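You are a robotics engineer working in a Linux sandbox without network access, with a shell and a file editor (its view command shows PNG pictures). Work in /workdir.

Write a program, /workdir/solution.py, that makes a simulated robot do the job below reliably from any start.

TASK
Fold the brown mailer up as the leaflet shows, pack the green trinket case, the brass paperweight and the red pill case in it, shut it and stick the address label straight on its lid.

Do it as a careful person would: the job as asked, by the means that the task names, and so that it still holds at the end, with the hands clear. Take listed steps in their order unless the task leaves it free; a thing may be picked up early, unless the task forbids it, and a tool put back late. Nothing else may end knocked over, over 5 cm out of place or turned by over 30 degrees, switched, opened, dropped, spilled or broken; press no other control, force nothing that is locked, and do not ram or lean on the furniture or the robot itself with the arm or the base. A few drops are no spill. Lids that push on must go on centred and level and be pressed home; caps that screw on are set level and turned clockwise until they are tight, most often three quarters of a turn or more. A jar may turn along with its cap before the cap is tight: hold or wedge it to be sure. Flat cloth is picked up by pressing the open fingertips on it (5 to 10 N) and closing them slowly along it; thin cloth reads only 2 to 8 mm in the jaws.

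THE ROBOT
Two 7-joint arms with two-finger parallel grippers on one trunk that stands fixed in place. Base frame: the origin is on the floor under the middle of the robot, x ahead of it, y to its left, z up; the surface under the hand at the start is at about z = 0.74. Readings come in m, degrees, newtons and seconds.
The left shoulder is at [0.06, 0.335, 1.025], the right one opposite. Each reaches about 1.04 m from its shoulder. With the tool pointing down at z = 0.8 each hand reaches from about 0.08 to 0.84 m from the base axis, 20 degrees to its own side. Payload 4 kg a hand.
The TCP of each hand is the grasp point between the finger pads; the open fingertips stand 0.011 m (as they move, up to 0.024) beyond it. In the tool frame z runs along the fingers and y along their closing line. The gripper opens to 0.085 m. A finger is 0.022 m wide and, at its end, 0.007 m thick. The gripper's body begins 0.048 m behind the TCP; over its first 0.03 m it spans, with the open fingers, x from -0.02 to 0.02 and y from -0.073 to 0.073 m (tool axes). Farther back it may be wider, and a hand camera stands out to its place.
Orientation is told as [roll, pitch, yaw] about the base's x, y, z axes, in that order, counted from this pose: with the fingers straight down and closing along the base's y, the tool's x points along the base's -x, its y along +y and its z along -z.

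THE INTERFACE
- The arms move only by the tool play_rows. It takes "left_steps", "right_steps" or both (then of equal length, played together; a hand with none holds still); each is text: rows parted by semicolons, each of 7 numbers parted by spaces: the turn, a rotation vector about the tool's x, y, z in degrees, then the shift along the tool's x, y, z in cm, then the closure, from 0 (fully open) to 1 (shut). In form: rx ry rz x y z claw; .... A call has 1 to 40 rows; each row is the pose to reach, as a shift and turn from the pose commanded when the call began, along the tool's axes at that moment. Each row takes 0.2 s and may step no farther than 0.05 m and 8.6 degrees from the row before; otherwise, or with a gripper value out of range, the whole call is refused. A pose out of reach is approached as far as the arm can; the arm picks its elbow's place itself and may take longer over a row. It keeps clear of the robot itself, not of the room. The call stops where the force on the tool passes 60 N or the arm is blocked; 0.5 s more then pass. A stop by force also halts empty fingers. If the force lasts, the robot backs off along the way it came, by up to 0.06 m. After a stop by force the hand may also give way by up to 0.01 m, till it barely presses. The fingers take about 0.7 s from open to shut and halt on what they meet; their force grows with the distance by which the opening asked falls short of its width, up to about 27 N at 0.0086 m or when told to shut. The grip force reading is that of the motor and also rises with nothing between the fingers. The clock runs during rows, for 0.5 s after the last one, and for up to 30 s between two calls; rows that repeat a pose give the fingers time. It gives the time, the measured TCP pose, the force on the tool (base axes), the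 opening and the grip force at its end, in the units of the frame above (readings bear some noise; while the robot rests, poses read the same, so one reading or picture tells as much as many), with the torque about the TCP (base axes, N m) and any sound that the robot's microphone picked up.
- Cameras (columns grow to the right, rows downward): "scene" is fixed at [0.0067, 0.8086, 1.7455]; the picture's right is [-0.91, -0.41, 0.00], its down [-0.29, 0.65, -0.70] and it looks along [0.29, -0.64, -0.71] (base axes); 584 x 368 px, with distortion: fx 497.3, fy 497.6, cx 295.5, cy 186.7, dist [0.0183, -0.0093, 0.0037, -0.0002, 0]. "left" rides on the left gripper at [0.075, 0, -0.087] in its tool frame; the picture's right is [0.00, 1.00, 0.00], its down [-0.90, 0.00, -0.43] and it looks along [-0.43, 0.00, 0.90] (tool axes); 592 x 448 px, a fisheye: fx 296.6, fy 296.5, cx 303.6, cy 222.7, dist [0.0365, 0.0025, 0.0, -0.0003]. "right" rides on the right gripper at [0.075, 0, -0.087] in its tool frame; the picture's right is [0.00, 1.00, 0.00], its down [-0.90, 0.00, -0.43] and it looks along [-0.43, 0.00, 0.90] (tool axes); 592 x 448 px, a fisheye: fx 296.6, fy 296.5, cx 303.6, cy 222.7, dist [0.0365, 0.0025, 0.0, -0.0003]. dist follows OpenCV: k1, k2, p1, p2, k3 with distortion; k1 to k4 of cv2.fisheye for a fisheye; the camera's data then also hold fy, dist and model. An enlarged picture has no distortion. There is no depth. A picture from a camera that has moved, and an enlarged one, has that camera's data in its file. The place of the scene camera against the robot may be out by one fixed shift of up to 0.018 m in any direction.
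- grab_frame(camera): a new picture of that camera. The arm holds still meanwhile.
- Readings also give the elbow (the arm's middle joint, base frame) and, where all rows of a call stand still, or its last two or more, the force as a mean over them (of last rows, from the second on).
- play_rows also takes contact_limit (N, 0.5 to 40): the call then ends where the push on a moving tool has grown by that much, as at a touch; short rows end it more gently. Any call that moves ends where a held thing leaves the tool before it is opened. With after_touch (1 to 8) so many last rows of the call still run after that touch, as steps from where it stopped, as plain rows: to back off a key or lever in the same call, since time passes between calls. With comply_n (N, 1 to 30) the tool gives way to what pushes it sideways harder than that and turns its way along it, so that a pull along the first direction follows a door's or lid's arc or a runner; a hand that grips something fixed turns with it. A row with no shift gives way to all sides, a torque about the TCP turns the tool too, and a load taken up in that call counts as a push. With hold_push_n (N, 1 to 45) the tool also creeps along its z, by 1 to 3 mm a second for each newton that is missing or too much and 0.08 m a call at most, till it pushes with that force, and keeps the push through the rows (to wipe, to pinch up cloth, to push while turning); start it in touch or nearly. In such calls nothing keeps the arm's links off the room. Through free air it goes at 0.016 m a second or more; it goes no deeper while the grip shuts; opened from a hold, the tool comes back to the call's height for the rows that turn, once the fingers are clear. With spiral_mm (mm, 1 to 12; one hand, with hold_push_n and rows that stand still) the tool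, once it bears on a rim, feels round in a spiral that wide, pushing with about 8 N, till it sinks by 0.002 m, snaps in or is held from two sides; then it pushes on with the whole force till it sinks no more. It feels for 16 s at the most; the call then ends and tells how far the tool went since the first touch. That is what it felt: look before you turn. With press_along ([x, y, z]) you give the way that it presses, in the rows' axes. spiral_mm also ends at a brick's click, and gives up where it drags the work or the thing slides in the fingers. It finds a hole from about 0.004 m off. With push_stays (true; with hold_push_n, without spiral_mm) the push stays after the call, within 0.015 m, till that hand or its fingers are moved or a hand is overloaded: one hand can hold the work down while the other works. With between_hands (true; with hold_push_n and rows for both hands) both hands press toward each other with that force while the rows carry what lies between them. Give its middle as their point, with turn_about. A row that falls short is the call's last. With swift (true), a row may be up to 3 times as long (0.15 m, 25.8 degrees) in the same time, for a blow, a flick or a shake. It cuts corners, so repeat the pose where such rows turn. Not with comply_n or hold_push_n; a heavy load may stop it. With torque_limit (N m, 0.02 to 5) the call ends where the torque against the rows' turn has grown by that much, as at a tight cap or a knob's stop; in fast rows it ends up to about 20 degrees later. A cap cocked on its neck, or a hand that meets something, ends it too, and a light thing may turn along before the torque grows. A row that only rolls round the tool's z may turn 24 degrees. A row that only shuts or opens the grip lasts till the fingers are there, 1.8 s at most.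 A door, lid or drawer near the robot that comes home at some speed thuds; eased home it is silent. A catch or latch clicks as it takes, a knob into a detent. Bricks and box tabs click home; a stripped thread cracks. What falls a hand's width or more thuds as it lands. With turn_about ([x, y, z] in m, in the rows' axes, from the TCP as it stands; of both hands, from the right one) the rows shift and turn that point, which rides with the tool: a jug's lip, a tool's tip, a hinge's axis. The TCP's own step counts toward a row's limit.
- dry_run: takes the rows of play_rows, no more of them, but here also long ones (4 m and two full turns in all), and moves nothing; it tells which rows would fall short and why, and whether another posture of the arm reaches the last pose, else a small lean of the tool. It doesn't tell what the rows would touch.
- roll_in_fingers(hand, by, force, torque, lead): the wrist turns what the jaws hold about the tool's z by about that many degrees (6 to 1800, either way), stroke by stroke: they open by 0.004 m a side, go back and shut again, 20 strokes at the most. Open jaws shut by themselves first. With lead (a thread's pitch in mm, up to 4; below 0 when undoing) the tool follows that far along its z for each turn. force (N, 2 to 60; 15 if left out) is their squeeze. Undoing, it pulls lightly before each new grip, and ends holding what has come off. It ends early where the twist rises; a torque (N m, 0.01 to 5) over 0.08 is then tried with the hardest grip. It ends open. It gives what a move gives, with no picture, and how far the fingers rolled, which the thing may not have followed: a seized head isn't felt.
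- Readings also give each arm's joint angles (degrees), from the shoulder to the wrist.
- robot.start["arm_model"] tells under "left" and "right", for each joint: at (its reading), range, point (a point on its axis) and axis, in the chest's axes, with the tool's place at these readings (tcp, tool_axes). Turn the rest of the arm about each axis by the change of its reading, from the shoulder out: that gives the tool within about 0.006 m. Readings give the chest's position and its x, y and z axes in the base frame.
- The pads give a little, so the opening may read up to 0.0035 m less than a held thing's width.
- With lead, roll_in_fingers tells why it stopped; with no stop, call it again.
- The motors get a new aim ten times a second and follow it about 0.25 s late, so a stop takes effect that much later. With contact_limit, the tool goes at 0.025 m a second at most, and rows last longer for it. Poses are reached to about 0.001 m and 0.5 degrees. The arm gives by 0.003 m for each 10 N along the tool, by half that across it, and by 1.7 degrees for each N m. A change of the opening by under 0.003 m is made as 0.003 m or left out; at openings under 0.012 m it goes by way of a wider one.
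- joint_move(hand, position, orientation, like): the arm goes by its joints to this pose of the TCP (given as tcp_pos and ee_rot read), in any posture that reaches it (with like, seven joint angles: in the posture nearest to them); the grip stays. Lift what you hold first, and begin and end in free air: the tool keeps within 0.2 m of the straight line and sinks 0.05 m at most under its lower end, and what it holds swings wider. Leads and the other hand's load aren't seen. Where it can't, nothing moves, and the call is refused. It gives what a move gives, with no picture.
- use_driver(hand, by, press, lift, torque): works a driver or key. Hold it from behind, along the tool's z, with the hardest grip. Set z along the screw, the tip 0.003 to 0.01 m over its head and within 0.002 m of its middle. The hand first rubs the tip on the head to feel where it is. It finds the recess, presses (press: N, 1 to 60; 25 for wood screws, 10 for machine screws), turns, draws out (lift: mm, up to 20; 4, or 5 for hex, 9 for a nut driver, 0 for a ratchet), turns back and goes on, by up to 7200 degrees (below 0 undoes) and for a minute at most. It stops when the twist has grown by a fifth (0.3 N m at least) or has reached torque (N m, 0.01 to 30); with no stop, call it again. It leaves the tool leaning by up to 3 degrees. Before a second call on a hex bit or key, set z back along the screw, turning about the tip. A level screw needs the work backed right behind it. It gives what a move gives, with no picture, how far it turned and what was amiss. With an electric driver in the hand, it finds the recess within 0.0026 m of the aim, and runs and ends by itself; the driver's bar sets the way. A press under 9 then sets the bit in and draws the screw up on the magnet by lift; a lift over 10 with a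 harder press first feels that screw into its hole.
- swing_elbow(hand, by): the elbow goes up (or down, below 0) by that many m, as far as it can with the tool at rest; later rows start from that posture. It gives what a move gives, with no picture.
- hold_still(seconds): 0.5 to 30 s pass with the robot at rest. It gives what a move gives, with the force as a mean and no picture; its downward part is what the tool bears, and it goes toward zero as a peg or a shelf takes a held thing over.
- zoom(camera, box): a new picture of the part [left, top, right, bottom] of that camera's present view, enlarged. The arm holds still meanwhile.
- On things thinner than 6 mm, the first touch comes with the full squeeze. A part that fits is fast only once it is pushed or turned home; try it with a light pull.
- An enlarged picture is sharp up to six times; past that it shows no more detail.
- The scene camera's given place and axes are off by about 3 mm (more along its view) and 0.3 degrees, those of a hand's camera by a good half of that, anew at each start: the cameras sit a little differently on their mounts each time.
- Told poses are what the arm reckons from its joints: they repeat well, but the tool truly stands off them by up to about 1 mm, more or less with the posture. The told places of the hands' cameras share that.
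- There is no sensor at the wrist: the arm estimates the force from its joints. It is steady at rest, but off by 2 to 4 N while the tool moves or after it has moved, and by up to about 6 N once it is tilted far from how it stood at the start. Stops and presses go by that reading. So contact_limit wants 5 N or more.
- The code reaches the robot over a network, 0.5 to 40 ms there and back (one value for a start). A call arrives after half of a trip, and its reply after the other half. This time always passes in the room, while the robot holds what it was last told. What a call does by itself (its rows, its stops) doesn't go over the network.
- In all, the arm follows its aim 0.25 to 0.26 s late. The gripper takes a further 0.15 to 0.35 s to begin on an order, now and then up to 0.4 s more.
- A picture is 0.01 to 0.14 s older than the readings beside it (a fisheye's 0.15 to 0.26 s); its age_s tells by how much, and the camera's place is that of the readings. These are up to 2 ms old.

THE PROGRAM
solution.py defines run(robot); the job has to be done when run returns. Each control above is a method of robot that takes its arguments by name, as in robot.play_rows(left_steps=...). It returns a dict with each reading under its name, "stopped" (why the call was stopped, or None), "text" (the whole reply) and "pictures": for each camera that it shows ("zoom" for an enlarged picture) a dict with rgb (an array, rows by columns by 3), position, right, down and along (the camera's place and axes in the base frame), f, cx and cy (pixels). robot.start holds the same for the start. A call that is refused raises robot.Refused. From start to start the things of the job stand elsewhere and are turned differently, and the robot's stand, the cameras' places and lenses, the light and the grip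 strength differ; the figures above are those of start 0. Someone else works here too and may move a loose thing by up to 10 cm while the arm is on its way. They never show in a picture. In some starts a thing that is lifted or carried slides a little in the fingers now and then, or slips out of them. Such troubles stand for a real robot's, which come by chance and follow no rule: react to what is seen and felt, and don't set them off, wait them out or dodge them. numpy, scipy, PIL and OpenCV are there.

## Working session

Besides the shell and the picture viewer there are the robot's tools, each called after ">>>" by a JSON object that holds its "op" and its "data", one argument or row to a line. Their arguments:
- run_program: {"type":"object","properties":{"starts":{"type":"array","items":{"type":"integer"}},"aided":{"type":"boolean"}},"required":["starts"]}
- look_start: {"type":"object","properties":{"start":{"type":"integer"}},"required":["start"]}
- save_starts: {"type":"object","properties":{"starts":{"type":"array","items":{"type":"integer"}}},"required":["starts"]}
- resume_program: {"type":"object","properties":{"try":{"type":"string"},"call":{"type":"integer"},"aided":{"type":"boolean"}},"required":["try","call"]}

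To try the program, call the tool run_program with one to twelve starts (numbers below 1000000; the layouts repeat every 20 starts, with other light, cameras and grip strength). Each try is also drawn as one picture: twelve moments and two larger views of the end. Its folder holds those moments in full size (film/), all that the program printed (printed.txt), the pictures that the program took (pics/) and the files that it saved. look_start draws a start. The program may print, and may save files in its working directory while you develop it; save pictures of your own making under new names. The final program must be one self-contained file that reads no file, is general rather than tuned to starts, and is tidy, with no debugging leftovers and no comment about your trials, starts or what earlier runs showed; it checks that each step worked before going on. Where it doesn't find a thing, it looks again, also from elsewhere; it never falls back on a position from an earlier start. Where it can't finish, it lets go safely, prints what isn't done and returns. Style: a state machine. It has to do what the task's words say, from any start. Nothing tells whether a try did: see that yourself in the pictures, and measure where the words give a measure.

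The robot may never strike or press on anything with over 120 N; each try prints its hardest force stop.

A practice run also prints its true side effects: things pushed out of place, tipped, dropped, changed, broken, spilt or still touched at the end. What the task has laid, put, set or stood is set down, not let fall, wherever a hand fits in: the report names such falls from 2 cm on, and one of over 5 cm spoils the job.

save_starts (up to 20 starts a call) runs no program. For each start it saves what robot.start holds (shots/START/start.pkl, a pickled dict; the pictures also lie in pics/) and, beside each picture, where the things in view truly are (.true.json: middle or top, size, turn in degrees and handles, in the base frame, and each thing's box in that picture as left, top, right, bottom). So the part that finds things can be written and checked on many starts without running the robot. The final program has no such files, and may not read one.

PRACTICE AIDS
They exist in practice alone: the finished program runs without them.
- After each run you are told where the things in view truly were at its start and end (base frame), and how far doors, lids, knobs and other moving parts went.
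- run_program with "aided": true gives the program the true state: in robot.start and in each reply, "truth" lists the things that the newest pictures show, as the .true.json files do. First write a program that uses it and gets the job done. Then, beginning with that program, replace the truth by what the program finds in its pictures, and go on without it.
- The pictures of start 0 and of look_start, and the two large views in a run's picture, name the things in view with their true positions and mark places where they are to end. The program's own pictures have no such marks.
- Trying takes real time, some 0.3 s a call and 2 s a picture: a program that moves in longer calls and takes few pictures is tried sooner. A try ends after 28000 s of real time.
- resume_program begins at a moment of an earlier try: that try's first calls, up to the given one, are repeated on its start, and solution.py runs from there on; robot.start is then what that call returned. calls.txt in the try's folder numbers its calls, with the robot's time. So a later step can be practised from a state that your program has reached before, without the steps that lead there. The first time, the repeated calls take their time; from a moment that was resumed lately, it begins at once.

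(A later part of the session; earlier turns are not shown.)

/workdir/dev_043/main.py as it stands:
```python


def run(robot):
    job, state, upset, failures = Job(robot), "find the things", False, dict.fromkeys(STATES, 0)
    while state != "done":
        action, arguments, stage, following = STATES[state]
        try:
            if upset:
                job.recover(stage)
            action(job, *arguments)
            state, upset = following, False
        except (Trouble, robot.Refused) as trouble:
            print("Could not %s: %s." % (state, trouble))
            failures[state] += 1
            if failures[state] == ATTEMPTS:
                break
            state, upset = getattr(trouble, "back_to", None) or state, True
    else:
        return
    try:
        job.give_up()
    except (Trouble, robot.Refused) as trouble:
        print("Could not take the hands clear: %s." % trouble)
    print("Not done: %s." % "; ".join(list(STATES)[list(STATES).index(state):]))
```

>>> {"op": "resume_program", "data": {
  "try": "043_start112",
  "call": 418,
  "aided": true
}}

```text
start 112: the program ran to its end; ended at 702 s after 47 calls; force stops 0; side effects: order label is still touched; picture: runs/045_start112/film.png
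truly, at the start (base frame, m): brown mailer middle [0.473, -0.004, 0.741], turned -103.0 degrees; green trinket case middle [0.748, -0.225, 0.748], turned 125.0 degrees; brown mailer inside top [0.477, -0.005, 0.743], turned -103.0 degrees; brass paperweight middle [0.552, -0.42, 0.748], turned 144.0 degrees; red pill case middle [0.379, -0.263, 0.749], turned 3.0 degrees; address label middle [0.642, 0.205, 0.815], turned -120.0 degrees; brown mailer right inner wall middle [0.428, -0.195, 0.741], turned to 0.0 degrees (shut 90.0, open 0.0); brown mailer right back ear middle [0.526, -0.145, 0.741], turned to 0.0 degrees (shut 90.0, open 0.0); brown mailer right wall top middle [0.435, -0.164, 0.741], turned to 0.0 degrees (shut 90.0, open 0.0); brown mailer right lid wing middle [0.613, -0.153, 0.741], turned to 0.0 degrees (shut 90.0, open 0.0); brown mailer right outer wall middle [0.442, -0.133, 0.741], turned to -0.0 degrees (shut 90.0, open 0.0); brown mailer left outer wall middle [0.503, 0.125, 0.741], turned to -0.0 degrees (shut 90.0, open 0.0); brown mailer left front ear middle [0.42, 0.137, 0.741], turned to -0.0 degrees (shut 90.0, open 0.0); brown mailer front wall middle [0.39, 0.016, 0.741], turned to 0.0 degrees (shut 90.0, open 0.0); brown mailer left wall top middle [0.511, 0.157, 0.741], turned to 0.0 degrees (shut 90.0, open 0.0); brown mailer left back ear middle [0.583, 0.098, 0.741], turned to 0.0 degrees (shut 90.0, open 0.0)
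truly, at the end (base frame, m): brown mailer middle [0.516, -0.077, 0.741], turned -88.0 degrees; address label middle [0.527, -0.095, 0.837], turned -87.0 degrees; brown mailer lid middle [0.517, -0.077, 0.797], turned to 91.4 degrees (shut 90.0, open 0.0); brown mailer tuck flap middle [0.462, -0.079, 0.769], turned to 88.1 degrees (shut 90.0, open 0.0); brown mailer front wall middle [0.459, -0.079, 0.77], turned to 89.4 degrees (shut 90.0, open 0.0); brown mailer left wall top middle [0.512, 0.023, 0.8], turned to 88.2 degrees (shut 90.0, open 0.0); brown mailer left lid wing middle [0.513, 0.013, 0.776], turned to 96.0 degrees (shut 90.0, open 0.0); brown mailer back wall middle [0.572, -0.075, 0.771], turned to 90.9 degrees (shut 90.0, open 0.0); brown mailer left inner wall middle [0.512, 0.019, 0.771], turned to 91.1 degrees (shut 90.0, open 0.0); brown mailer left outer wall middle [0.512, 0.027, 0.771], turned to 89.5 degrees (shut 90.0, open 0.0); brown mailer right wall top middle [0.52, -0.177, 0.799], turned to 91.6 degrees (shut 90.0, open 0.0); brown mailer right lid wing middle [0.52, -0.167, 0.776], turned to 94.8 degrees (shut 90.0, open 0.0); brown mailer right inner wall middle [0.52, -0.173, 0.771], turned to 87.7 degrees (shut 90.0, open 0.0); brown mailer right outer wall middle [0.52, -0.18, 0.771], turned to 89.5 degrees (shut 90.0, open 0.0); label dispenser middle [0.707, 0.168, 0.782], turned -120.0 degrees; mailer leaflet middle [0.959, -0.017, 0.873], turned -79.0 degrees
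truly, parts that move: brown mailer right inner wall turns from 90 (shut) to 0 (open) degrees: 0 at the start, 0 to 87.7 on the way, 87.7 at the end; brown mailer right back ear turns from 90 (shut) to 0 (open) degrees: 0 at the start, 0 to 0 on the way, 0 at the end; brown mailer right wall top turns from 90 (shut) to 0 (open) degrees: 0 at the start, 0 to 91.7 on the way, 91.6 at the end; brown mailer right lid wing turns from 90 (shut) to 0 (open) degrees: 0 at the start, 0 to 94.8 on the way, 94.8 at the end; brown mailer right outer wall turns from 90 (shut) to 0 (open) degrees: -0 at the start, -0 to 89.5 on the way, 89.5 at the end; brown mailer left outer wall turns from 90 (shut) to 0 (open) degrees: -0 at the start, -0 to 89.5 on the way, 89.5 at the end; brown mailer left front ear turns from 90 (shut) to 0 (open) degrees: -0 at the start, -0 to -0 on the way, -0 at the end; brown mailer front wall turns from 90 (shut) to 0 (open) degrees: 0 at the start, 0 to 89.4 on the way, 89.4 at the end
```

```bash
cd /workdir; cat runs/045*/log.txt
```

```text
start x1.0 y-0.3 Y-0.9 z0.1 p-4.6 r-12.4 m1.00 box-86.8 true [ 2.   7.6 34. ] yaw6.8 tilt38 F [3.1 0.1 3.6] w0.3
laid x-8.4 y5.7 Y10.7 z0.1 p8.8 r-11.0 m0.76 box-86.7 true [-6.   7.2 18. ] yaw11.7 tilt22 F [1.4 1.4 3. ] w0.3
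pressed x-4.0 y7.5 Y5.4 z3.3 p20.7 r2.6 m0.97 box-87.1 true [-4.9  5.1 11. ] yaw5.1 tilt12 F [0.4 2.4 1.2] w0.3
at0 x-1.4 y2.4 Y3.5 z1.0 p2.7 r-0.5 m1.00 box-87.6 true [-4.6 13.2 21. ] yaw4.6 tilt29 F [0.4 1.9 1.1] w0.3
at8 x-0.9 y-0.5 Y3.3 z0.2 p-4.4 r-1.2 m1.00 box-87.7 true [-1.7  9.3 25. ] yaw3.7 tilt36 F [0.9 1.1 1.6] w0.3
at20 x-0.0 y-0.8 Y3.3 z0.1 p-4.6 r-0.1 m1.00 box-87.8 true [-1.8 12.2 37. ] yaw2.8 tilt36 F [1.1 1.9 0.8] w0.3
laid x-3.3 y6.5 Y4.6 z3.4 p21.0 r4.8 m1.00 box-87.7 true [-0.8  5.7 11. ] yaw-0.3 tilt10 F [-0.4  2.1  1.5] w0.3
pressed x-3.5 y6.9 Y4.4 z3.0 p20.3 r3.7 m0.97 box-87.7 true [-0.7  5.7 11. ] yaw-0.3 tilt14 F [0.4 0.6 1.8] w0.3
at0 x-1.5 y3.0 Y3.5 z1.0 p3.5 r0.8 m1.00 box-87.4 true [-0.7 12.9 20. ] yaw-0.6 tilt28 F [ 1.9  1.2 -0.5] w0.3
at8 x-0.2 y-0.7 Y3.5 z0.1 p-4.6 r0.0 m1.00 box-87.4 true [-1.9 10.  25. ] yaw0.4 tilt36 F [ 2.2  0.4 -0.4] w0.3
at20 x0.0 y-0.6 Y3.4 z0.2 p-4.3 r0.2 m1.00 box-87.4 true [-1.6 12.8 37. ] yaw0.4 tilt36 F [-0.2  2.6  0.5] w0.3
```

```bash
cd /workdir && cat dev/{motion,shapes,vision,plan,job,main}.py > solution.py && wc -l dev/*.py solution.py && diff -r dev dev_043 | head; cat dev/exp.py
```

```text
    11 dev/Q.py
    13 dev/base.py
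    10 dev/build.py
    20 dev/cam.py
    14 dev/chk.py
    37 dev/dbg.py
    49 dev/e1.py
     8 dev/ed.py
    30 dev/exp.py
   158 dev/fake.py
   457 dev/fold.py
   457 dev/fold_old.py
   142 dev/hooks.py
   914 dev/job.py
     6 dev/lay.py
    24 dev/main.py
    17 dev/mont.py
   234 dev/motion.py
   148 dev/plan.py
    21 dev/plot_lay.py
    27 dev/replay.py
   136 dev/shapes.py
    60 dev/stub.py
    60 dev/stub_old.py
    17 dev/sweep.py
    13 dev/t1.py
    14 dev/t2.py
    16 dev/t3.py
    15 dev/t4.py
    23 dev/t5.py
    31 dev/t6.py
    22 dev/tr.py
   426 dev/vision.py
    42 dev/vt.py
  1882 solution.py
  5554 total
Only in dev: exp.py
Only in dev: replay.py
"""exp.py RUN body.py : builds solution.py = job + experiment, with the lens of that try"""
exec(open('/workdir/dev/replay.py').read())
lens,b,m=survey(sys.argv[1])
src=''.join(open('/workdir/dev/%s.py'%n).read() for n in ('motion','shapes','vision','plan','job'))
open('/workdir/solution.py','w').write(src+'\nLENS = %r\n'%lens+'''
def note(*a): print(*a,file=open('log.txt','a'))
class Exp(Job):
    def views(self, hands=HANDS):
        grab=self.robot.grab_frame; self.T={}
        class Rb:
            def grab_frame(_, camera):
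                r=grab(camera=camera); self.T.update({t['name']:t for t in r.get('truth') or []}); return r
        robot,self.robot=self.robot,Rb()
        try: return Job.views(self,hands)
        finally: self.robot=robot
    def report(self, tag):
        self.look(); side,swing=self.label_hold or self.was
        grip,hand=label_grip(side,swing),self.arms.measured(HAND_OF[side]); axes=hand.axes@grip.axes.T
        guess={"plane":(axes,hand.tip-axes@grip.tip),**dict.fromkeys({**PLACE,**SAG},0.0)}
        l,matched,_=fit([v for v in self.seen if v.hand!=HAND_OF[side]],LABEL,guess,{**PLACE,**SAG},(20,12,6,4,4))
        t=self.T.get('address label')
        note(tag,' '.join('%s%.1f'%(n[0] if n!='yaw' else 'Y',l[n]) for n in {**PLACE,**SAG}),'m%.2f'%matched,'box%.1f'%self.box.yaw,
             t and 'true %s yaw%.1f tilt%s'%(np.round(self.box.local(1000*vec(*t['centre']))-LABEL_SPOT,1),t['yaw']-self.box.yaw,t.get('tilt')),
             'F',np.round(self.arms.force(HAND_OF[side]),1),'w%.1f'%self.arms.width(HAND_OF[side]))
def begin(robot,x,y,yaw,hold):
    J=Exp(robot); J.lens.update(LENS); J.mailer=MAILER.lying(x,y,yaw); J.mailer.update({n:90.0 for n in MAILER.creases}); J.box=frame_of(J.mailer)
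    J.label_hold=J.was=hold
    for h in HANDS: J.arms.command[h]=J.arms.measured(h,0.0)
    return J
'''+open(sys.argv[2]).read())
```

```bash
cd /workdir && grep -n "^def \|^class \|    def " dev/job.py dev/main.py dev/plan.py
```

```text
dev/job.py:13:class Trouble(Exception):
dev/job.py:16:    def __init__(self, text, back_to=None):
dev/job.py:21:class Job:
dev/job.py:22:    def __init__(self, robot):
dev/job.py:32:    def world_move(self, paths, speed=150.0, **options):
dev/job.py:37:    def move(self, paths, speed=150.0, **options):
dev/job.py:41:    def world_travel(self, goals, speed=240.0, **options):
dev/job.py:47:    def travel(self, goals, speed=240.0):
dev/job.py:50:    def now(self, hand):
dev/job.py:54:    def ready(side):
dev/job.py:58:    def lookout(side):
dev/job.py:61:    def stand_by(self, pose=None):
dev/job.py:64:    def withdraw(self):
dev/job.py:78:    def untwist(self, limit):
dev/job.py:92:    def views(self, hands=HANDS):
dev/job.py:99:    def expect(self, angles):
dev/job.py:107:    def look(self):
dev/job.py:116:    def watch(self, tolerance=12.0):
dev/job.py:120:    def approach(self, goals):
dev/job.py:124:    def require(self, crease, least, back_to=None):
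dev/job.py:128:    def look_from_above(self, x, spread, height, inward=0.0, middle=-40.0):
dev/job.py:134:    def survey(self):
dev/job.py:156:    def sight_items(self):
dev/job.py:166:    def seek_item(self, name):
dev/job.py:179:    def look_inside(self, name):
dev/job.py:189:    def roomy(self, pose):
dev/job.py:200:    def others(self, name):
dev/job.py:203:    def finger_room(self, name, frame):
dev/job.py:206:    def pick(self, name, tilts):
dev/job.py:239:    def holds(self, name):
dev/job.py:242:    def check_grip(self, name):
dev/job.py:246:    def set_down(self, name, pose):
dev/job.py:256:    def put_back(self):
dev/job.py:272:    def set_aside(self, name):
dev/job.py:284:    def clear_items(self):
dev/job.py:297:    def press_down(self, hand, spot, force):
dev/job.py:302:    def hold_floor(self, side):
dev/job.py:310:    def leave_floor(self):
dev/job.py:316:    def carry_along(self, goal, poses):
dev/job.py:322:    def slide_flat(self, goal):
dev/job.py:324:        def corners(gap, height):
dev/job.py:338:    def slide_raised(self, goal):
dev/job.py:349:    def make_room(self, stage):
dev/job.py:371:    def lift_edge(self, hand, hinge, outward, length, axes, bites, angle, brace=0.0):
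dev/job.py:376:        def at(degrees, gap, lift=0.0):
dev/job.py:390:    def set_crease(self, paths):
dev/job.py:395:    def front_wall(self):
dev/job.py:407:        def at(angle, radius, lean):
dev/job.py:423:    def lift_wing(self):
dev/job.py:436:    def back_wall(self):
dev/job.py:440:        def holding(angle, bend, opening=0.0):
dev/job.py:444:        def rising(*angles):
dev/job.py:458:        def at(angle, press=0.0):
dev/job.py:478:    def fold_ear(self, side, end):
dev/job.py:483:        def at(angle, height, press=0.0):
dev/job.py:497:    def ears(self, side):
dev/job.py:508:    def side_wall(self, side):
dev/job.py:521:        def straddle(x, z, lean, opening=0.0, tilt=0.0):
dev/job.py:557:    def astray(self, name):
dev/job.py:563:    def pack(self, name):
dev/job.py:570:    def draw_to_place(self, name):
dev/job.py:572:        def finger(point, height):
dev/job.py:586:    def put_in(self, name):
dev/job.py:615:    def lid_lean(self):
dev/job.py:618:    def wing(self, side):
dev/job.py:626:        def at(angle, radius=38.0, shift=(0, 0, 0)):
dev/job.py:647:    def shut_lid(self):
dev/job.py:659:    def check_closing(self):
dev/job.py:665:    def bend_flap(self):
dev/job.py:666:        def holding(lid, flap, opening=0.0):
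dev/job.py:683:    def tuck_flap(self):
dev/job.py:685:        def on_lid(lid, inset, tilt, opening, press=0.0):
dev/job.py:691:        def cornering(lid, flap, radius, tilt):
dev/job.py:712:    def press_lid(self):
dev/job.py:729:    def label_way(self):
dev/job.py:731:        def merit(way):
dev/job.py:745:    def watch_label(self, views):
dev/job.py:754:    def held_label(self, views):
dev/job.py:766:    def level_hand(self, side, pose):
dev/job.py:775:    def take_label(self):
dev/job.py:805:    def stick_label(self):
dev/job.py:812:        def finger(x, y, z):
dev/job.py:829:    def press_label(self):
dev/job.py:834:        def finger(x, y, z):
dev/job.py:845:    def check_result(self):
dev/job.py:856:    def recover(self, stage):
dev/job.py:878:    def give_up(self):
dev/main.py:3:def run(robot):
dev/plan.py:14:def between(start, goal, count):
dev/plan.py:20:def room_for_items(frames, points):
dev/plan.py:24:def room_for_fingers(name, frame, other, place):
dev/plan.py:30:class Table:
dev/plan.py:33:    def __init__(self, edge, label, leaflet):
dev/plan.py:36:    def dispenser(self, with_label):
dev/plan.py:41:    def workplace(self, start, stage):
dev/plan.py:48:        def cost(place):
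dev/plan.py:67:    def parking(self, item, others, frames):
dev/plan.py:78:    def grip_frame(self, name, item, others, card, tilts):
dev/plan.py:96:def leaning(side, lean, camera=-Y):
dev/plan.py:101:def item_grip(tilt):
dev/plan.py:105:def label_grip(side, swing, dip=0.0):
dev/plan.py:113:def label_sloping(grip, slope, height):
dev/plan.py:118:def label_laid(grip, slope):
dev/plan.py:127:def label_slopes(swing):
dev/plan.py:132:def touching(point, normal, axes, press=0.0):
dev/plan.py:138:def wall_axes(end, angle):
dev/plan.py:144:def lid_axes(lid, flap):
```

```bash
cd /workdir && sed -n 1,135p dev/job.py && sed -n 725,914p dev/job.py && cat dev/main.py && sed -n 94,148p dev/plan.py
```

```text
SETTING_TIME = 5.0
PALM_TILT = 42.0
WALL_MIDDLE = 99.4
POSTURE = vec(-10, 28, -45, 83, 20, 80, 143)
LEVEL_POSTURE = vec(-55, 80, -55, 133, 48, -35, 125)
# For each item: where it is set down, the hand's tilt there, and how far it is then pushed sideways.
PACKING = {GREEN: ((-32, 10), 12, -22), BRASS: ((30, -14), 2, 27), RED: ((9, 21), 22, 0)}
ATTEMPTS = 6


class Trouble(Exception):
    """A step did not come off; `back_to` names an earlier state whose work has to be done again."""

    def __init__(self, text, back_to=None):
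        super().__init__(text)
        self.back_to = back_to


class Job:
    def __init__(self, robot):
        self.robot, self.arms = robot, Arms(robot)
        self.lens = {(hand, k): 0.0 for hand in HANDS for k in LENS_ERRORS}
        self.mailer = self.table = self.holder = self.held = self.label_hold = self.presser = None
        self.box = Frame((470, 0, TABLE), -90)
        self.items, self.lost, self.packed, self.clicks = {}, {}, {}, {}
        self.unsure, self.places, self.seen = [], [], []

    # Moving

    def world_move(self, paths, speed=150.0, **options):
        halted = self.arms.go(paths, speed, **options)
        if halted:
            raise Trouble("a move ended early (%s)" % halted)

    def move(self, paths, speed=150.0, **options):
        self.world_move({h: [self.box.pose(q) for q in (p if isinstance(p, list) else [p])] for h, p in paths.items()},
                        speed, **options)

    def world_travel(self, goals, speed=240.0, **options):
        self.world_move({h: self.arms.detour(h, goal) for h, goal in goals.items()}, speed, **options)
        for hand in goals:
            if np.linalg.norm(self.arms.lag(hand)) > 4 and np.linalg.norm(self.arms.force(hand)) < 6:
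                self.arms.resync(hand)

    def travel(self, goals, speed=240.0):
        self.world_travel({h: self.box.pose(goal) for h, goal in goals.items()}, speed)

    def now(self, hand):
        return self.box.local_pose(self.arms.command[hand])

    @staticmethod
    def ready(side):
        return Pose(vec(side * 185, -25, 140), leaning(side, 25, -Y - 0.4 * side * X))

    @staticmethod
    def lookout(side):
        return Pose(vec(side * 215, -35, 215), turn(X, 18) @ leaning(side, 32, -Y - 0.45 * side * X))

    def stand_by(self, pose=None):
        self.travel({hand: (pose or self.ready)(side) for side, hand in HAND_OF.items()})

    def withdraw(self):
        """Takes both hands up out of whatever they were doing; only the label stays in the fingers."""
        self.holder = None
        for side, hand in HAND_OF.items():
            pose, now = self.arms.command[hand], self.arms.measured(hand)
            keeps = self.label_hold and self.label_hold[0] == side
            now = now.opened(0 if keeps else min(FULL_OPEN, max(pose.opening, now.opening + 12)))
            if now.tip[2] < TABLE + 250:
                self.arms.go({hand: [now.moved(2 * Z), now.moved(2 * Z), now.back(70).moved(5 * Z)]}, 90)
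        for side, hand in HAND_OF.items():
            pose = self.arms.command[hand]
            high = pose.moved(max(0.0, TABLE + 270 - pose.tip[2]) * Z - 20 * side * Y)
            self.arms.go({hand: self.arms.detour(hand, high)}, 160)

    def untwist(self, limit):
        """Gives an arm whose joints are far from the usual posture that posture again, high above the table."""
        for side, hand in HAND_OF.items():
            if np.abs(np.array(self.arms.reading[hand + "_joint angles"]) - POSTURE).max() < limit:
                continue
            for x, y in ((470, 270), (480, 320), (530, 290)):
                high, pose = vec(x, -side * y, TABLE + 330), self.arms.command[hand]
                if self.mailer:
                    self.arms.go({hand: self.arms.detour(hand, Pose(high, pose.axes, pose.opening))}, 200)
                if self.arms.jump(hand, Pose(high, TOOL_DOWN), POSTURE):
                    break

    # Looking

    def views(self, hands=HANDS):
        self.arms.wait(0.5)
        balls = [hand_spheres(self.arms.measured(h), 1000 * np.array(self.arms.reading[h + "_elbow"])) for h in HANDS]
        spheres = [np.concatenate(v) for v in zip(*balls)]
        return [View(h, self.robot.grab_frame(camera=h)["pictures"][h], spheres, self.lens).learn_table(self.mailer)
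                for h in hands]

    def expect(self, angles):
        """Notes where creases ought to be now; the next look tries them at every angle."""
        for creases, angle in angles.items():
            creases = creases if isinstance(creases, tuple) else (creases,)
            self.mailer.update(dict.fromkeys(creases, float(angle)))
            if creases not in self.unsure:
                self.unsure.append(creases)

    def look(self):
        """Finds the mailer again and returns how far it has moved."""
        self.seen = self.views()
        state, matched = track_mailer(self.seen, self.mailer, self.unsure)
        if matched < 0.5:
            raise Trouble("the mailer is not in sight")
        before, self.mailer, self.box, self.unsure = self.box, state, frame_of(state), []
        return max(np.linalg.norm(self.box.origin - before.origin), 2 * abs(self.box.yaw - before.yaw))

    def watch(self, tolerance=12.0):
        if self.look() > tolerance:
            raise Trouble("the mailer has moved")

    def approach(self, goals):
        self.travel(goals)
        self.watch(20)

    def require(self, crease, least, back_to=None):
        if self.mailer[crease] < least:
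            raise Trouble("the %s stands at %.0f degrees" % (crease, self.mailer[crease]), back_to)

    def look_from_above(self, x, spread, height, inward=0.0, middle=-40.0):
        self.world_travel({hand: Pose(vec(x, middle - side * spread, TABLE + height),
                                      turn(Z, -side * inward) @ TOOL_DOWN, FULL_OPEN)
                           for side, hand in HAND_OF.items()})
        return self.views()

    def survey(self):
        self.untwist(100)
        self.require("lid", 84)

    # The label

    def label_way(self):
        """Which hand takes the label, at what swing and dip, so that it clears the box and its wrist has room."""
        def merit(way):
            side, swing, dip = way
            hand, grip = HAND_OF[side], self.table.label.pose(label_grip(*way).moved(LABEL_HEIGHT * Z))
            laying = self.box.pose(label_laid(label_grip(side, swing), label_slopes(swing)[1]))
            wrists = [np.linalg.norm(wrist_offset(hand, p)) for p in (grip, grip.back(30).moved(75 * Z), laying)]
            room = min(*wrists, 1000 - max(wrists), np.linalg.norm(wrist_offset(HAND_OF[-side], grip)[:2]), 285)
            centres, radii = hand_spheres(grip.back(20), grip.back(WRIST_LENGTH).tip)
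            gaps = np.maximum(0, (clearance(self.box, [OUTSIDE], centres), centres[:, 2] - TABLE - LID_TOP))
            crowding = max(0, 15 - (np.hypot(*gaps) - radii).min())
            return room - 0.4 * abs(swing - 45) - dip - 5 * (side > 0) - 3 * crowding

        ways = [(side, swing, dip) for side in HAND_OF for swing in (30, 40, 50, 60, 70) for dip in (8, 14, 20)]
        return max(ways, key=merit)

    def watch_label(self, views):
        """Finds the label on its dispenser again and returns how far it has moved, or None."""
        place = self.table.label.origin
        label = find_label(views, place[:2] - 170, place[:2] + 170)
        if label is None:
            return None
        self.table.label = frame_of(label)
        return np.linalg.norm(self.table.label.origin - place)

    def held_label(self, views):
        """The hand's pose in the frame of the label that it holds, as the other hand sees it, or None."""
        side, swing = self.label_hold
        grip, hand = label_grip(side, swing), self.arms.measured(HAND_OF[side])
        axes = hand.axes @ grip.axes.T
        guess = {"plane": (axes, hand.tip - axes @ grip.tip), **dict.fromkeys({**PLACE, **SAG}, 0.0)}
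        views = [v for v in views if v.hand != HAND_OF[side]]
        label, matched, _ = fit(views, LABEL, guess, {**PLACE, **SAG}, (20, 12, 6, 4, 4))
        if matched < 0.6:
            return None
        return Frame((label["x"], label["y"], 0), label["yaw"]).local_pose(grip).turned(0 * X, Y, -label["roll"])

    def level_hand(self, side, pose):
        """Brings a hand from upright to nearly level by its joints, as its wrist has to bend over the other way."""
        hand = HAND_OF[side]
        while np.linalg.norm(wrist_offset(hand, pose)) < NEAREST_WRIST:
            pose = pose.moved(10 * X)
        self.stand_by(self.lookout)
        if not self.arms.jump(hand, pose, LEVEL_POSTURE):
            self.world_travel({hand: pose}, 120)

    def take_label(self):
        if self.label_hold:
            return
        side, swing, dip = self.label_way()
        hand, helper = HAND_OF[side], HAND_OF[-side]
        grip = label_grip(side, swing, dip).moved(LABEL_HEIGHT * Z)
        wide, backward = grip.opened(20 + 0.75 * dip), -label_grip(side, swing).axes[:, 2] + 0.1 * Z
        home = (SHOULDER[helper] - self.table.label.origin) * (1, 1, 0)
        distance = np.linalg.norm(home)
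        spot = self.table.label.origin + unit(home) * np.clip(distance - 450, -60, max(40, distance - 790)) + 235 * Z
        watch = oriented(helper, spot, -Z - unit(home) * np.clip((distance - 450) / 600, -0.1, 0.5), 25, FULL_OPEN)
        waiting = self.table.label.pose(wide.moved(40 * backward + 100 * Z))
        over_lid = self.box.pose(label_sloping(label_grip(side, swing), 30, 120))
        self.level_hand(side, waiting.moved(60 * Z) if hand == "left" else over_lid)
        self.world_travel({helper: watch, hand: waiting})
        if self.watch_label(self.views([helper])) is None:
            raise Trouble("the label is not in sight")
        self.world_move({hand: [self.table.label.pose(wide.moved(40 * backward + h * Z)) for h in (30, 0)]})
        if (self.watch_label(self.views([helper])) or 0) > 10:
            raise Trouble("the label has moved")
        label, rear = self.table.label, vec(0, LABEL_LENGTH / 2, LABEL_HEIGHT)
        self.world_move({hand: [label.pose(p) for p in (wide.moved(25 * backward), wide, grip, grip)]}, 100)
        self.label_hold, peeled = (side, swing), grip.turned(rear, X, -15)
        self.world_move({hand: [label.pose(p) for p in (peeled, peeled.moved(vec(0, -8, 25)))]}, 30)
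        self.world_move({hand: label.pose(peeled.moved(vec(0, -20, 75)))}, 100)
        views = self.views([helper])
        if self.held_label(views) is None and self.watch_label(views) is not None:
            self.label_hold = None
            raise Trouble("the label has stayed on its dispenser")

    def stick_label(self):
        if not self.label_hold:
            return
        side, swing = self.label_hold
        hand, helper = HAND_OF[side], HAND_OF[-side]
        grip, (slope, steep) = label_grip(side, swing), label_slopes(swing)

        def finger(x, y, z):
            return Pose(LABEL_SPOT + vec(-side * x, y, z), leaning(-side, 15))

        self.travel({hand: label_sloping(grip, slope, 50), helper: finger(70, 35, 135)}, 170)
        self.look()
        self.move({hand: label_sloping(grip, slope, 14)}, 100)
        self.look()
        grip = self.held_label(self.seen) or grip
        laid = label_laid(grip, steep)
        self.move({hand: [label_sloping(grip, slope, 12), label_sloping(grip, slope, 0), laid]}, 30)
        self.move({helper: [finger(2, 42, 55), finger(2, 33, 9)]}, 140)
        self.move({helper: finger(2, 33, -7)}, 30)
        self.label_hold, self.presser = None, -side
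        self.move({hand: [laid.opened(12)] * 3 + [laid.opened(12).back(35)]}, 30)
        self.travel({hand: Pose(vec(side * 170, -50, 190), leaning(side, 30, Y))})
        self.move({helper: finger(2, 33, 60)}, 120)

    def press_label(self):
        """Dabs the label down all over, with a look in between, as the box may creep meanwhile."""
        side, hand = self.presser, HAND_OF[self.presser]
        above = Pose(LABEL_SPOT + vec(side * 50, 10, 130), leaning(side, 15))

        def finger(x, y, z):
            return Pose(LABEL_SPOT + vec(x, y, z), leaning(side, 0))

        for rows in ((32, 11), (-11, -32)):
            self.travel({hand: above})
            self.look()
            dabs = [(x * way, y) for way, y in zip((1, -1), rows) for x in (-24, -8, 8, 24)]
            way = [finger(x, y, z) for x, y in dabs for z in (7, 7, -7, -7, 7)]
            self.move({hand: [finger(*dabs[0], 25), *way, finger(*dabs[-1], 25)]}, 120)
        self.travel({hand: above})

    def check_result(self):
        self.look()
        self.require("lid", 80, "press the lid home")
        guess = LABEL.lying(*self.box.point(LABEL_SPOT)[:2], self.box.yaw, LID_TOP)
        label, matched, _ = fit(self.seen, LABEL, guess, PLACE, (12, 8, 5, 4))
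        if matched < 0.5:
            raise Trouble("the label is not on the lid", "take the label")
        print("The mailer is packed and shut; the label lies %.1f degrees askew." % (label["yaw"] - self.box.yaw))

    # After a step has failed

    def recover(self, stage):
        if self.held:
            self.put_back()
        self.withdraw()
        self.untwist(75)
        if self.mailer is None:
            return
        if self.mailer["right wing"] > 60:
            self.unsure += [(n,) for n in ("flap", "left wing", "right wing") if (n,) not in self.unsure]
        try:
            if not self.label_hold:
                self.stand_by(self.lookout)
            self.look()
        except Trouble:
            self.look_from_above(430, 220, 340, 10, self.box.origin[1])
            self.look()
        for name, place in list(self.lost.items()):
            if 1 in self.clicks and clearance(self.box, [INSIDE], place.origin)[0] < 80:
                self.look_inside(name)
        if stage:
            self.make_room(stage)

    def give_up(self):
        if self.held:
            self.put_back()
        if self.label_hold:
            side, swing = self.label_hold
            low = label_grip(side, swing, 25).moved(LABEL_SPOT + 22 * Z)
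            self.withdraw()
            self.travel({HAND_OF[side]: low.moved(60 * Z)})
            self.move({HAND_OF[side]: low}, 60)
            self.label_hold = None
        self.withdraw()


# Each state: its action and arguments, the stage whose work place it needs, and the next state.
STATES = {
    "find the things": (Job.survey, (), None, "lay the blank out"),
    "lay the blank out": (Job.make_room, ("flat",), None, "raise the front wall"),
    "raise the front wall": (Job.front_wall, (), "flat", "lift a wing"),
    "lift a wing": (Job.lift_wing, (), "flat", "raise the back wall"),
    "raise the back wall": (Job.back_wall, (), "flat", "make room on the left"),
    "make room on the left": (Job.make_room, ("left side",), None, "fold the right ears in"),
    "fold the right ears in": (Job.ears, (1,), "left side", "fold the left ears in"),
    "fold the left ears in": (Job.ears, (-1,), "left side", "lock the left wall"),
    "lock the left wall": (Job.side_wall, (-1,), "left side", "make room on the right"),
    "make room on the right": (Job.make_room, ("right side",), None, "lock the right wall"),
    "lock the right wall": (Job.side_wall, (1,), "right side", "pack the trinket case"),
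    "pack the trinket case": (Job.pack, (GREEN,), "right side", "pack the paperweight"),
    "pack the paperweight": (Job.pack, (BRASS,), "right side", "pack the pill case"),
    "pack the pill case": (Job.pack, (RED,), "right side", "fold the right wing"),
    "fold the right wing": (Job.wing, (1,), "right side", "fold the left wing"),
    "fold the left wing": (Job.wing, (-1,), "right side", "tuck the flap in"),
    "tuck the flap in": (Job.shut_lid, (), None, "press the lid home"),
    "press the lid home": (Job.press_lid, (), None, "take the label"),
    "take the label": (Job.take_label, (), None, "stick the label on"),
    "stick the label on": (Job.stick_label, (), None, "press the label down"),
    "press the label down": (Job.press_label, (), None, "check the result"),
    "check the result": (Job.check_result, (), None, "done")}


def run(robot):
    job, state, upset, failures = Job(robot), "find the things", False, dict.fromkeys(STATES, 0)
    while state != "done":
        action, arguments, stage, following = STATES[state]
        try:
            if upset:
                job.recover(stage)
            action(job, *arguments)
            state, upset = following, False
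        except (Trouble, robot.Refused) as trouble:
            print("Could not %s: %s." % (state, trouble))
            failures[state] += 1
            if failures[state] == ATTEMPTS:
                break
            state, upset = getattr(trouble, "back_to", None) or state, True
    else:
        return
    try:
        job.give_up()
    except (Trouble, robot.Refused) as trouble:
        print("Could not take the hands clear: %s." % trouble)
    print("Not done: %s." % "; ".join(list(STATES)[list(STATES).index(state):]))


def leaning(side, lean, camera=-Y):
    """Axes of a hand that leans out to its side by `lean`."""
    return aim(-vec(side * sin(lean), 0, cos(lean)), camera)


def item_grip(tilt):
    return Pose(vec(0, 4 * sin(tilt), 3 + 10 * abs(sin(tilt))), turn(X, tilt) @ leaning(1, 0))


def label_grip(side, swing, dip=0.0):
    """The hand that pinches a front corner of the label, pointing inward by `swing` and down by `dip`."""
    heading = vec(-side * sin(swing), cos(swing), 0)
    corner = vec(side * LABEL_WIDTH / 2, -LABEL_LENGTH / 2, 0)
    return Pose(corner + 19 * unit(vec(-side, 1, 0)),
                aim(heading * cos(dip) - Z * sin(dip), -side * np.cross(heading, Z)))


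def label_sloping(grip, slope, height):
    """The hand that holds the label straight, with its rear edge at `height` over its spot on the lid."""
    return grip.turned(vec(0, LABEL_LENGTH / 2, 0), X, -slope).moved(LABEL_SPOT + height * Z)


def label_laid(grip, slope):
    """The hand that holds the label curved, so that its rear part lies flat on its spot."""
    flat, pinched = 21.0, 9.0
    radius = (LABEL_LENGTH / 2 - grip.tip[1] - flat - pinched) / math.radians(slope)
    tip = vec(grip.tip[0], LABEL_LENGTH / 2 - flat - radius * sin(slope) - pinched * cos(slope),
              radius * (1 - cos(slope)) + pinched * sin(slope))
    return Pose(LABEL_SPOT + tip, turn(X, -slope) @ grip.axes)


def label_slopes(swing):
    """The hand's slope at the first touch and with the label laid; more swing brings its knuckle nearer the lid."""
    return max(30.0, 1.3 * swing - 45), max(32.0, 1.3 * swing - 30)


def touching(point, normal, axes, press=0.0):
    """The shut hand whose tip touches the card at `point`, from the side that `normal` points to."""
    half = 11 * abs(normal @ axes[:, 0]) + 7 * abs(normal @ axes[:, 1])
    return Pose(point + normal * (half + CARD / 2 - press), axes)


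def wall_axes(end, angle):
    """Foot, up direction and outer normal of the front (end -1) or back (end 1) wall, folded by `angle`."""
    return (vec(0, end * HALF_DEPTH, CARD / 2), vec(0, end * cos(angle), sin(angle)),
            vec(0, end * sin(angle), -cos(angle)))


def lid_axes(lid, flap):
    """The flap's crease and the directions of lid and flap, for a lid that leans forward by `lid` from upright."""
    along = vec(0, -sin(lid), cos(lid))
    crease = vec(0, HALF_DEPTH + 2, WALL + CARD / 2) + LID_LENGTH * along
    return crease, along, vec(0, -sin(lid + flap), cos(lid + flap))
```

```bash
cd /workdir && cat dev/motion.py; cat /tmp/x2.py; cat runs/045*/log.txt 2>/dev/null; ls runs | tail -15
```

```text
"""Folds the brown mailer, packs three things in it, shuts it and sticks the address label on its lid.

The hands' cameras fit a hinged model of the mailer to their pictures before and after each step. The steps are the
states of `STATES`; one that fails is tried again after the hands have withdrawn and looked anew. Lengths are in mm,
angles in degrees, and `side` is 1 for the robot's right and -1 for its left.
"""
import math
import re
import cv2
import numpy as np
from scipy.spatial.transform import Rotation

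HANDS = ("left", "right")
FULL_OPEN = 85.0
TOOL_DOWN = np.diag([-1.0, 1.0, -1.0])
X, Y, Z = np.eye(3)
SHOULDER = {"left": np.array([60.0, 335.0, 1025.0]), "right": np.array([60.0, -335.0, 1025.0])}
WRIST_LENGTH, NEAREST_WRIST = 310.0, 275.0


def vec(*values):
    return np.array(values, float)


def unit(v):
    v = np.asarray(v, float)
    return v / np.linalg.norm(v)


def turn(axis, degrees):
    return cv2.Rodrigues(unit(axis) * math.radians(degrees))[0]


def rotvec(matrix):
    return Rotation.from_matrix(matrix).as_rotvec(degrees=True)


def sin(degrees):
    return math.sin(math.radians(degrees))


def cos(degrees):
    return math.cos(math.radians(degrees))


def wrap(degrees, period=360.0):
    return (degrees + period / 2) % period - period / 2


def aim(fingers, camera_side):
    z = unit(fingers)
    x = unit(np.asarray(camera_side, float) - np.dot(camera_side, z) * z)
    return np.column_stack([x, np.cross(z, x), z])


def finger_reach(opening):
    return math.sqrt(57.5 ** 2 - (opening / 2 - 5.5) ** 2) - 33.2


class Pose:
    """A hand: the point between its fingertips (mm), its axes and its opening (mm)."""

    def __init__(self, tip, axes, opening=0.0):
        self.tip, self.axes, self.opening = np.array(tip, float), np.array(axes, float), float(opening)

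    @property
    def tcp(self):
        return self.tip - self.axes[:, 2] * finger_reach(max(self.opening, 0.0))

    def moved(self, shift):
        return Pose(self.tip + shift, self.axes, self.opening)

    def opened(self, opening):
        return Pose(self.tip, self.axes, opening)

    def back(self, distance):
        return self.moved(-distance * self.axes[:, 2])

    def turned(self, point, axis, degrees):
        r = turn(axis, degrees)
        return Pose(point + r @ (self.tip - point), r @ self.axes, self.opening)

    def toward(self, other, share):
        r = Rotation.from_rotvec(rotvec(other.axes @ self.axes.T) * share, degrees=True).as_matrix()
        return Pose(self.tip + share * (other.tip - self.tip), r @ self.axes,
                    self.opening + share * (other.opening - self.opening))


class Frame:
    def __init__(self, origin, yaw):
        self.origin, self.yaw, self.axes = np.array(origin, float), float(yaw), turn(Z, yaw)

    def point(self, *p):
        return self.origin + self.axes @ np.ravel(p)

    def local(self, point):
        return (np.asarray(point) - self.origin) @ self.axes

    def pose(self, pose):
        return Pose(self.point(pose.tip), self.axes @ pose.axes, pose.opening)

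    def local_pose(self, pose):
        return Pose(self.local(pose.tip), self.axes.T @ pose.axes, pose.opening)


def wrist_offset(hand, pose):
    return pose.tcp - WRIST_LENGTH * pose.axes[:, 2] - SHOULDER[hand]


def oriented(hand, tip, fingers, inward, opening=0.0):
    """The pose whose camera is turned by `inward` (0 to 300 degrees) from its own shoulder toward the other arm."""
    home = unit((SHOULDER[hand] - tip) * (1, 1, 0))
    camera = turn(Z, inward if hand == "left" else -inward) @ home
    halfway = unit(unit(fingers) - Z)
    return Pose(tip, aim(fingers, camera - 2 * (camera @ halfway) * halfway), opening)


def inwardness(hand, pose):
    plain = oriented(hand, pose.tip, pose.axes[:, 2], 0).axes
    roll = math.degrees(math.atan2(pose.axes[:, 0] @ plain[:, 1], pose.axes[:, 0] @ plain[:, 0]))
    return wrap((-roll if hand == "left" else roll) - 120) + 120


class Arms:
    def __init__(self, robot):
        self.robot = robot
        self.reading = robot.start
        self.clicks = 0
        self.command = {hand: self.measured(hand) for hand in HANDS}

    def measured(self, hand, opening=None):
        r = self.reading
        axes = Rotation.from_euler("xyz", r[hand + "_ee_rot"], degrees=True).as_matrix() @ TOOL_DOWN
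        if opening is None:
            opening = min(self.width(hand), FULL_OPEN)
        return Pose(np.array(r[hand + "_tcp_pos"]) * 1000 + axes[:, 2] * finger_reach(opening), axes, opening)

    def width(self, hand):
        return self.reading[hand + "_gripper_width"] * 1000

    def force(self, hand):
        return np.array(self.reading[hand + "_force"], float)

    def resync(self, hand):
        self.command[hand] = self.measured(hand, self.command[hand].opening)

    def jump(self, hand, pose, posture):
        """Goes to the pose by the joints, in the posture nearest to the given one; tells whether there was a way."""
        pose = pose.opened(self.command[hand].opening)
        angles = Rotation.from_matrix(pose.axes @ TOOL_DOWN).as_euler("xyz", degrees=True)
        try:
            self.reading = self.robot.joint_move(hand=hand, position=(pose.tcp / 1000).tolist(),
                                                 orientation=angles.tolist(), like=posture.tolist())
        except self.robot.Refused:
            return False
        self.command[hand] = pose
        return True

    @staticmethod
    def text(start, rows):
        out = []
        for row in rows:
            shift = (row.tcp - start.tcp) @ start.axes / 10
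            claw = min(1.0, max(0.0, 1 - row.opening / FULL_OPEN))
            out.append(" ".join("%.4f" % v for v in (*rotvec(start.axes.T @ row.axes), *shift, claw)))
        return "; ".join(out)

    def rows(self, paths, speed, spin):
        count = max(len(p) for p in paths.values())
        paths = {h: [self.command[h]] + list(p) + [p[-1]] * (count - len(p)) for h, p in paths.items()}
        rows = {h: [] for h in paths}
        for i in range(count):
            steps = 1
            for p in paths.values():
                a, b = p[i], p[i + 1]
                steps = max(steps, np.linalg.norm(b.tip - a.tip) / (0.2 * speed),
                            np.linalg.norm(b.tcp - a.tcp) / 42,
                            np.linalg.norm(rotvec(b.axes @ a.axes.T)) / (0.2 * spin),
                            abs(b.opening - a.opening) / 25)
            steps = math.ceil(steps - 1e-6)
            for h, p in paths.items():
                rows[h] += [p[i].toward(p[i + 1], (k + 1) / steps) for k in range(steps)]
        return rows

    def go(self, paths, speed=150.0, spin=42.0, carrying=False, **options):
        """Plays the paths together; returns why they ended early, or None."""
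        rows = self.rows({h: p if isinstance(p, list) else [p] for h, p in paths.items()}, speed, spin)
        done, total = 0, len(next(iter(rows.values())))
        while done < total:
            batch = {h: r[done:done + 40] for h, r in rows.items()}
            steps = {h + "_steps": self.text(self.command[h], r) for h, r in batch.items()}
            self.reading = self.robot.play_rows(**steps, **options)
            text = self.reading["text"]
            self.clicks += sum(line.count("click") for line in text.split("\n") if line.startswith("heard"))
            halted = self.reading["stopped"]
            self.command.update({h: r[-1] for h, r in batch.items()})
            done += 40
            for h in batch:
                if h + " hand out of reach" in text and not halted:
                    goal = self.command[h]
                    self.resync(h)
                    turned = np.linalg.norm(rotvec(goal.axes @ self.command[h].axes.T))
                    if max(np.linalg.norm(goal.tip - self.command[h].tip), 2 * turned) > 6 + speed / 10:
                        return "out of reach"
            if halted:
                row = re.search(r"stopped in row (\d+)", text)
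                row = int(row.group(1)) if row else 40
                left_over = {h: rows[h][done - 41 + row:] if h in rows else [self.command[h]] for h in HANDS}
                for h in HANDS:
                    self.command[h] = self.measured(h, (left_over[h] or [self.command[h]])[0].opening)
                if carrying or "left the tool" not in text:
                    return halted
                rows = self.rows(left_over, 200.0, 42.0)
                done, total = 0, len(rows["left"])
        return None

    def detour(self, hand, goal):
        """Poses on the way to `goal`: the camera swings round on the inner side, the wrist keeps off its shoulder."""
        start = self.command[hand]
        ends = np.array([[*p.tip, *p.axes[:, 2], inwardness(hand, p), p.opening] for p in (start, goal)])
        poses = []
        for row in np.linspace(*ends, 9)[1:-1]:
            pose = oriented(hand, row[:3], row[3:6], *row[6:])
            wrist = wrist_offset(hand, pose)
            need = math.sqrt(max(0.0, NEAREST_WRIST ** 2 - wrist[1] ** 2 - wrist[2] ** 2))
            poses.append(pose.moved(X * (max(0.0, need - wrist[0]) if need else 0.0)))
        return poses + [goal]

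    def wait(self, seconds):
        self.reading = self.robot.hold_still(seconds=seconds)

    def lag(self, hand):
        """How far the hand stands off its commanded place, which tells what pushes it."""
        return self.measured(hand).tcp - self.command[hand].tcp
def run(robot):
    J=begin(robot,526,-72,-86.7,(-1,40)); side,swing=J.label_hold; hand,helper='left','right'
    slope,steep=label_slopes(swing)
    def finger(x, y, z): return Pose(LABEL_SPOT + vec(-side * x, y, z), leaning(-side, 15))
    J.report('start'); grip=label_grip(side,swing)
    for k in range(2):
        laid=label_laid(grip, steep)
        J.move({hand: [label_sloping(grip, slope, 12), label_sloping(grip, slope, 0), laid]}, 30); J.report('laid')
        J.move({helper: [finger(2, 42, 55), finger(2, 33, 9)]}, 140)
        J.move({helper: finger(2, 33, -7)}, 30)
        J.move({helper: [finger(2, 33, 30), finger(70, 35, 135)]}, 100); J.report('pressed')
        J.move({hand: label_sloping(grip, slope, 0)},20); J.report('at0')
        J.move({hand: label_sloping(grip, slope, 8).moved(3*Y)},20); J.report('at8')
        J.move({hand: label_sloping(grip, slope, 20).moved(6*Y)},20); J.report('at20')
        grip=J.held_label(J.seen) or grip
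start x1.0 y-0.3 Y-0.9 z0.1 p-4.6 r-12.4 m1.00 box-86.8 true [ 2.   7.6 34. ] yaw6.8 tilt38 F [3.1 0.1 3.6] w0.3
laid x-8.4 y5.7 Y10.7 z0.1 p8.8 r-11.0 m0.76 box-86.7 true [-6.   7.2 18. ] yaw11.7 tilt22 F [1.4 1.4 3. ] w0.3
pressed x-4.0 y7.5 Y5.4 z3.3 p20.7 r2.6 m0.97 box-87.1 true [-4.9  5.1 11. ] yaw5.1 tilt12 F [0.4 2.4 1.2] w0.3
at0 x-1.4 y2.4 Y3.5 z1.0 p2.7 r-0.5 m1.00 box-87.6 true [-4.6 13.2 21. ] yaw4.6 tilt29 F [0.4 1.9 1.1] w0.3
at8 x-0.9 y-0.5 Y3.3 z0.2 p-4.4 r-1.2 m1.00 box-87.7 true [-1.7  9.3 25. ] yaw3.7 tilt36 F [0.9 1.1 1.6] w0.3
at20 x-0.0 y-0.8 Y3.3 z0.1 p-4.6 r-0.1 m1.00 box-87.8 true [-1.8 12.2 37. ] yaw2.8 tilt36 F [1.1 1.9 0.8] w0.3
laid x-3.3 y6.5 Y4.6 z3.4 p21.0 r4.8 m1.00 box-87.7 true [-0.8  5.7 11. ] yaw-0.3 tilt10 F [-0.4  2.1  1.5] w0.3
pressed x-3.5 y6.9 Y4.4 z3.0 p20.3 r3.7 m0.97 box-87.7 true [-0.7  5.7 11. ] yaw-0.3 tilt14 F [0.4 0.6 1.8] w0.3
at0 x-1.5 y3.0 Y3.5 z1.0 p3.5 r0.8 m1.00 box-87.4 true [-0.7 12.9 20. ] yaw-0.6 tilt28 F [ 1.9  1.2 -0.5] w0.3
at8 x-0.2 y-0.7 Y3.5 z0.1 p-4.6 r0.0 m1.00 box-87.4 true [-1.9 10.  25. ] yaw0.4 tilt36 F [ 2.2  0.4 -0.4] w0.3
at20 x0.0 y-0.6 Y3.4 z0.2 p-4.3 r0.2 m1.00 box-87.4 true [-1.6 12.8 37. ] yaw0.4 tilt36 F [-0.2  2.6  0.5] w0.3
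041_start93
042_start81
042_start82
043_start101
043_start102
043_start104
043_start107
043_start109
043_start110
043_start112
043_start114
043_start115
043_start117
044_start112
045_start112
```

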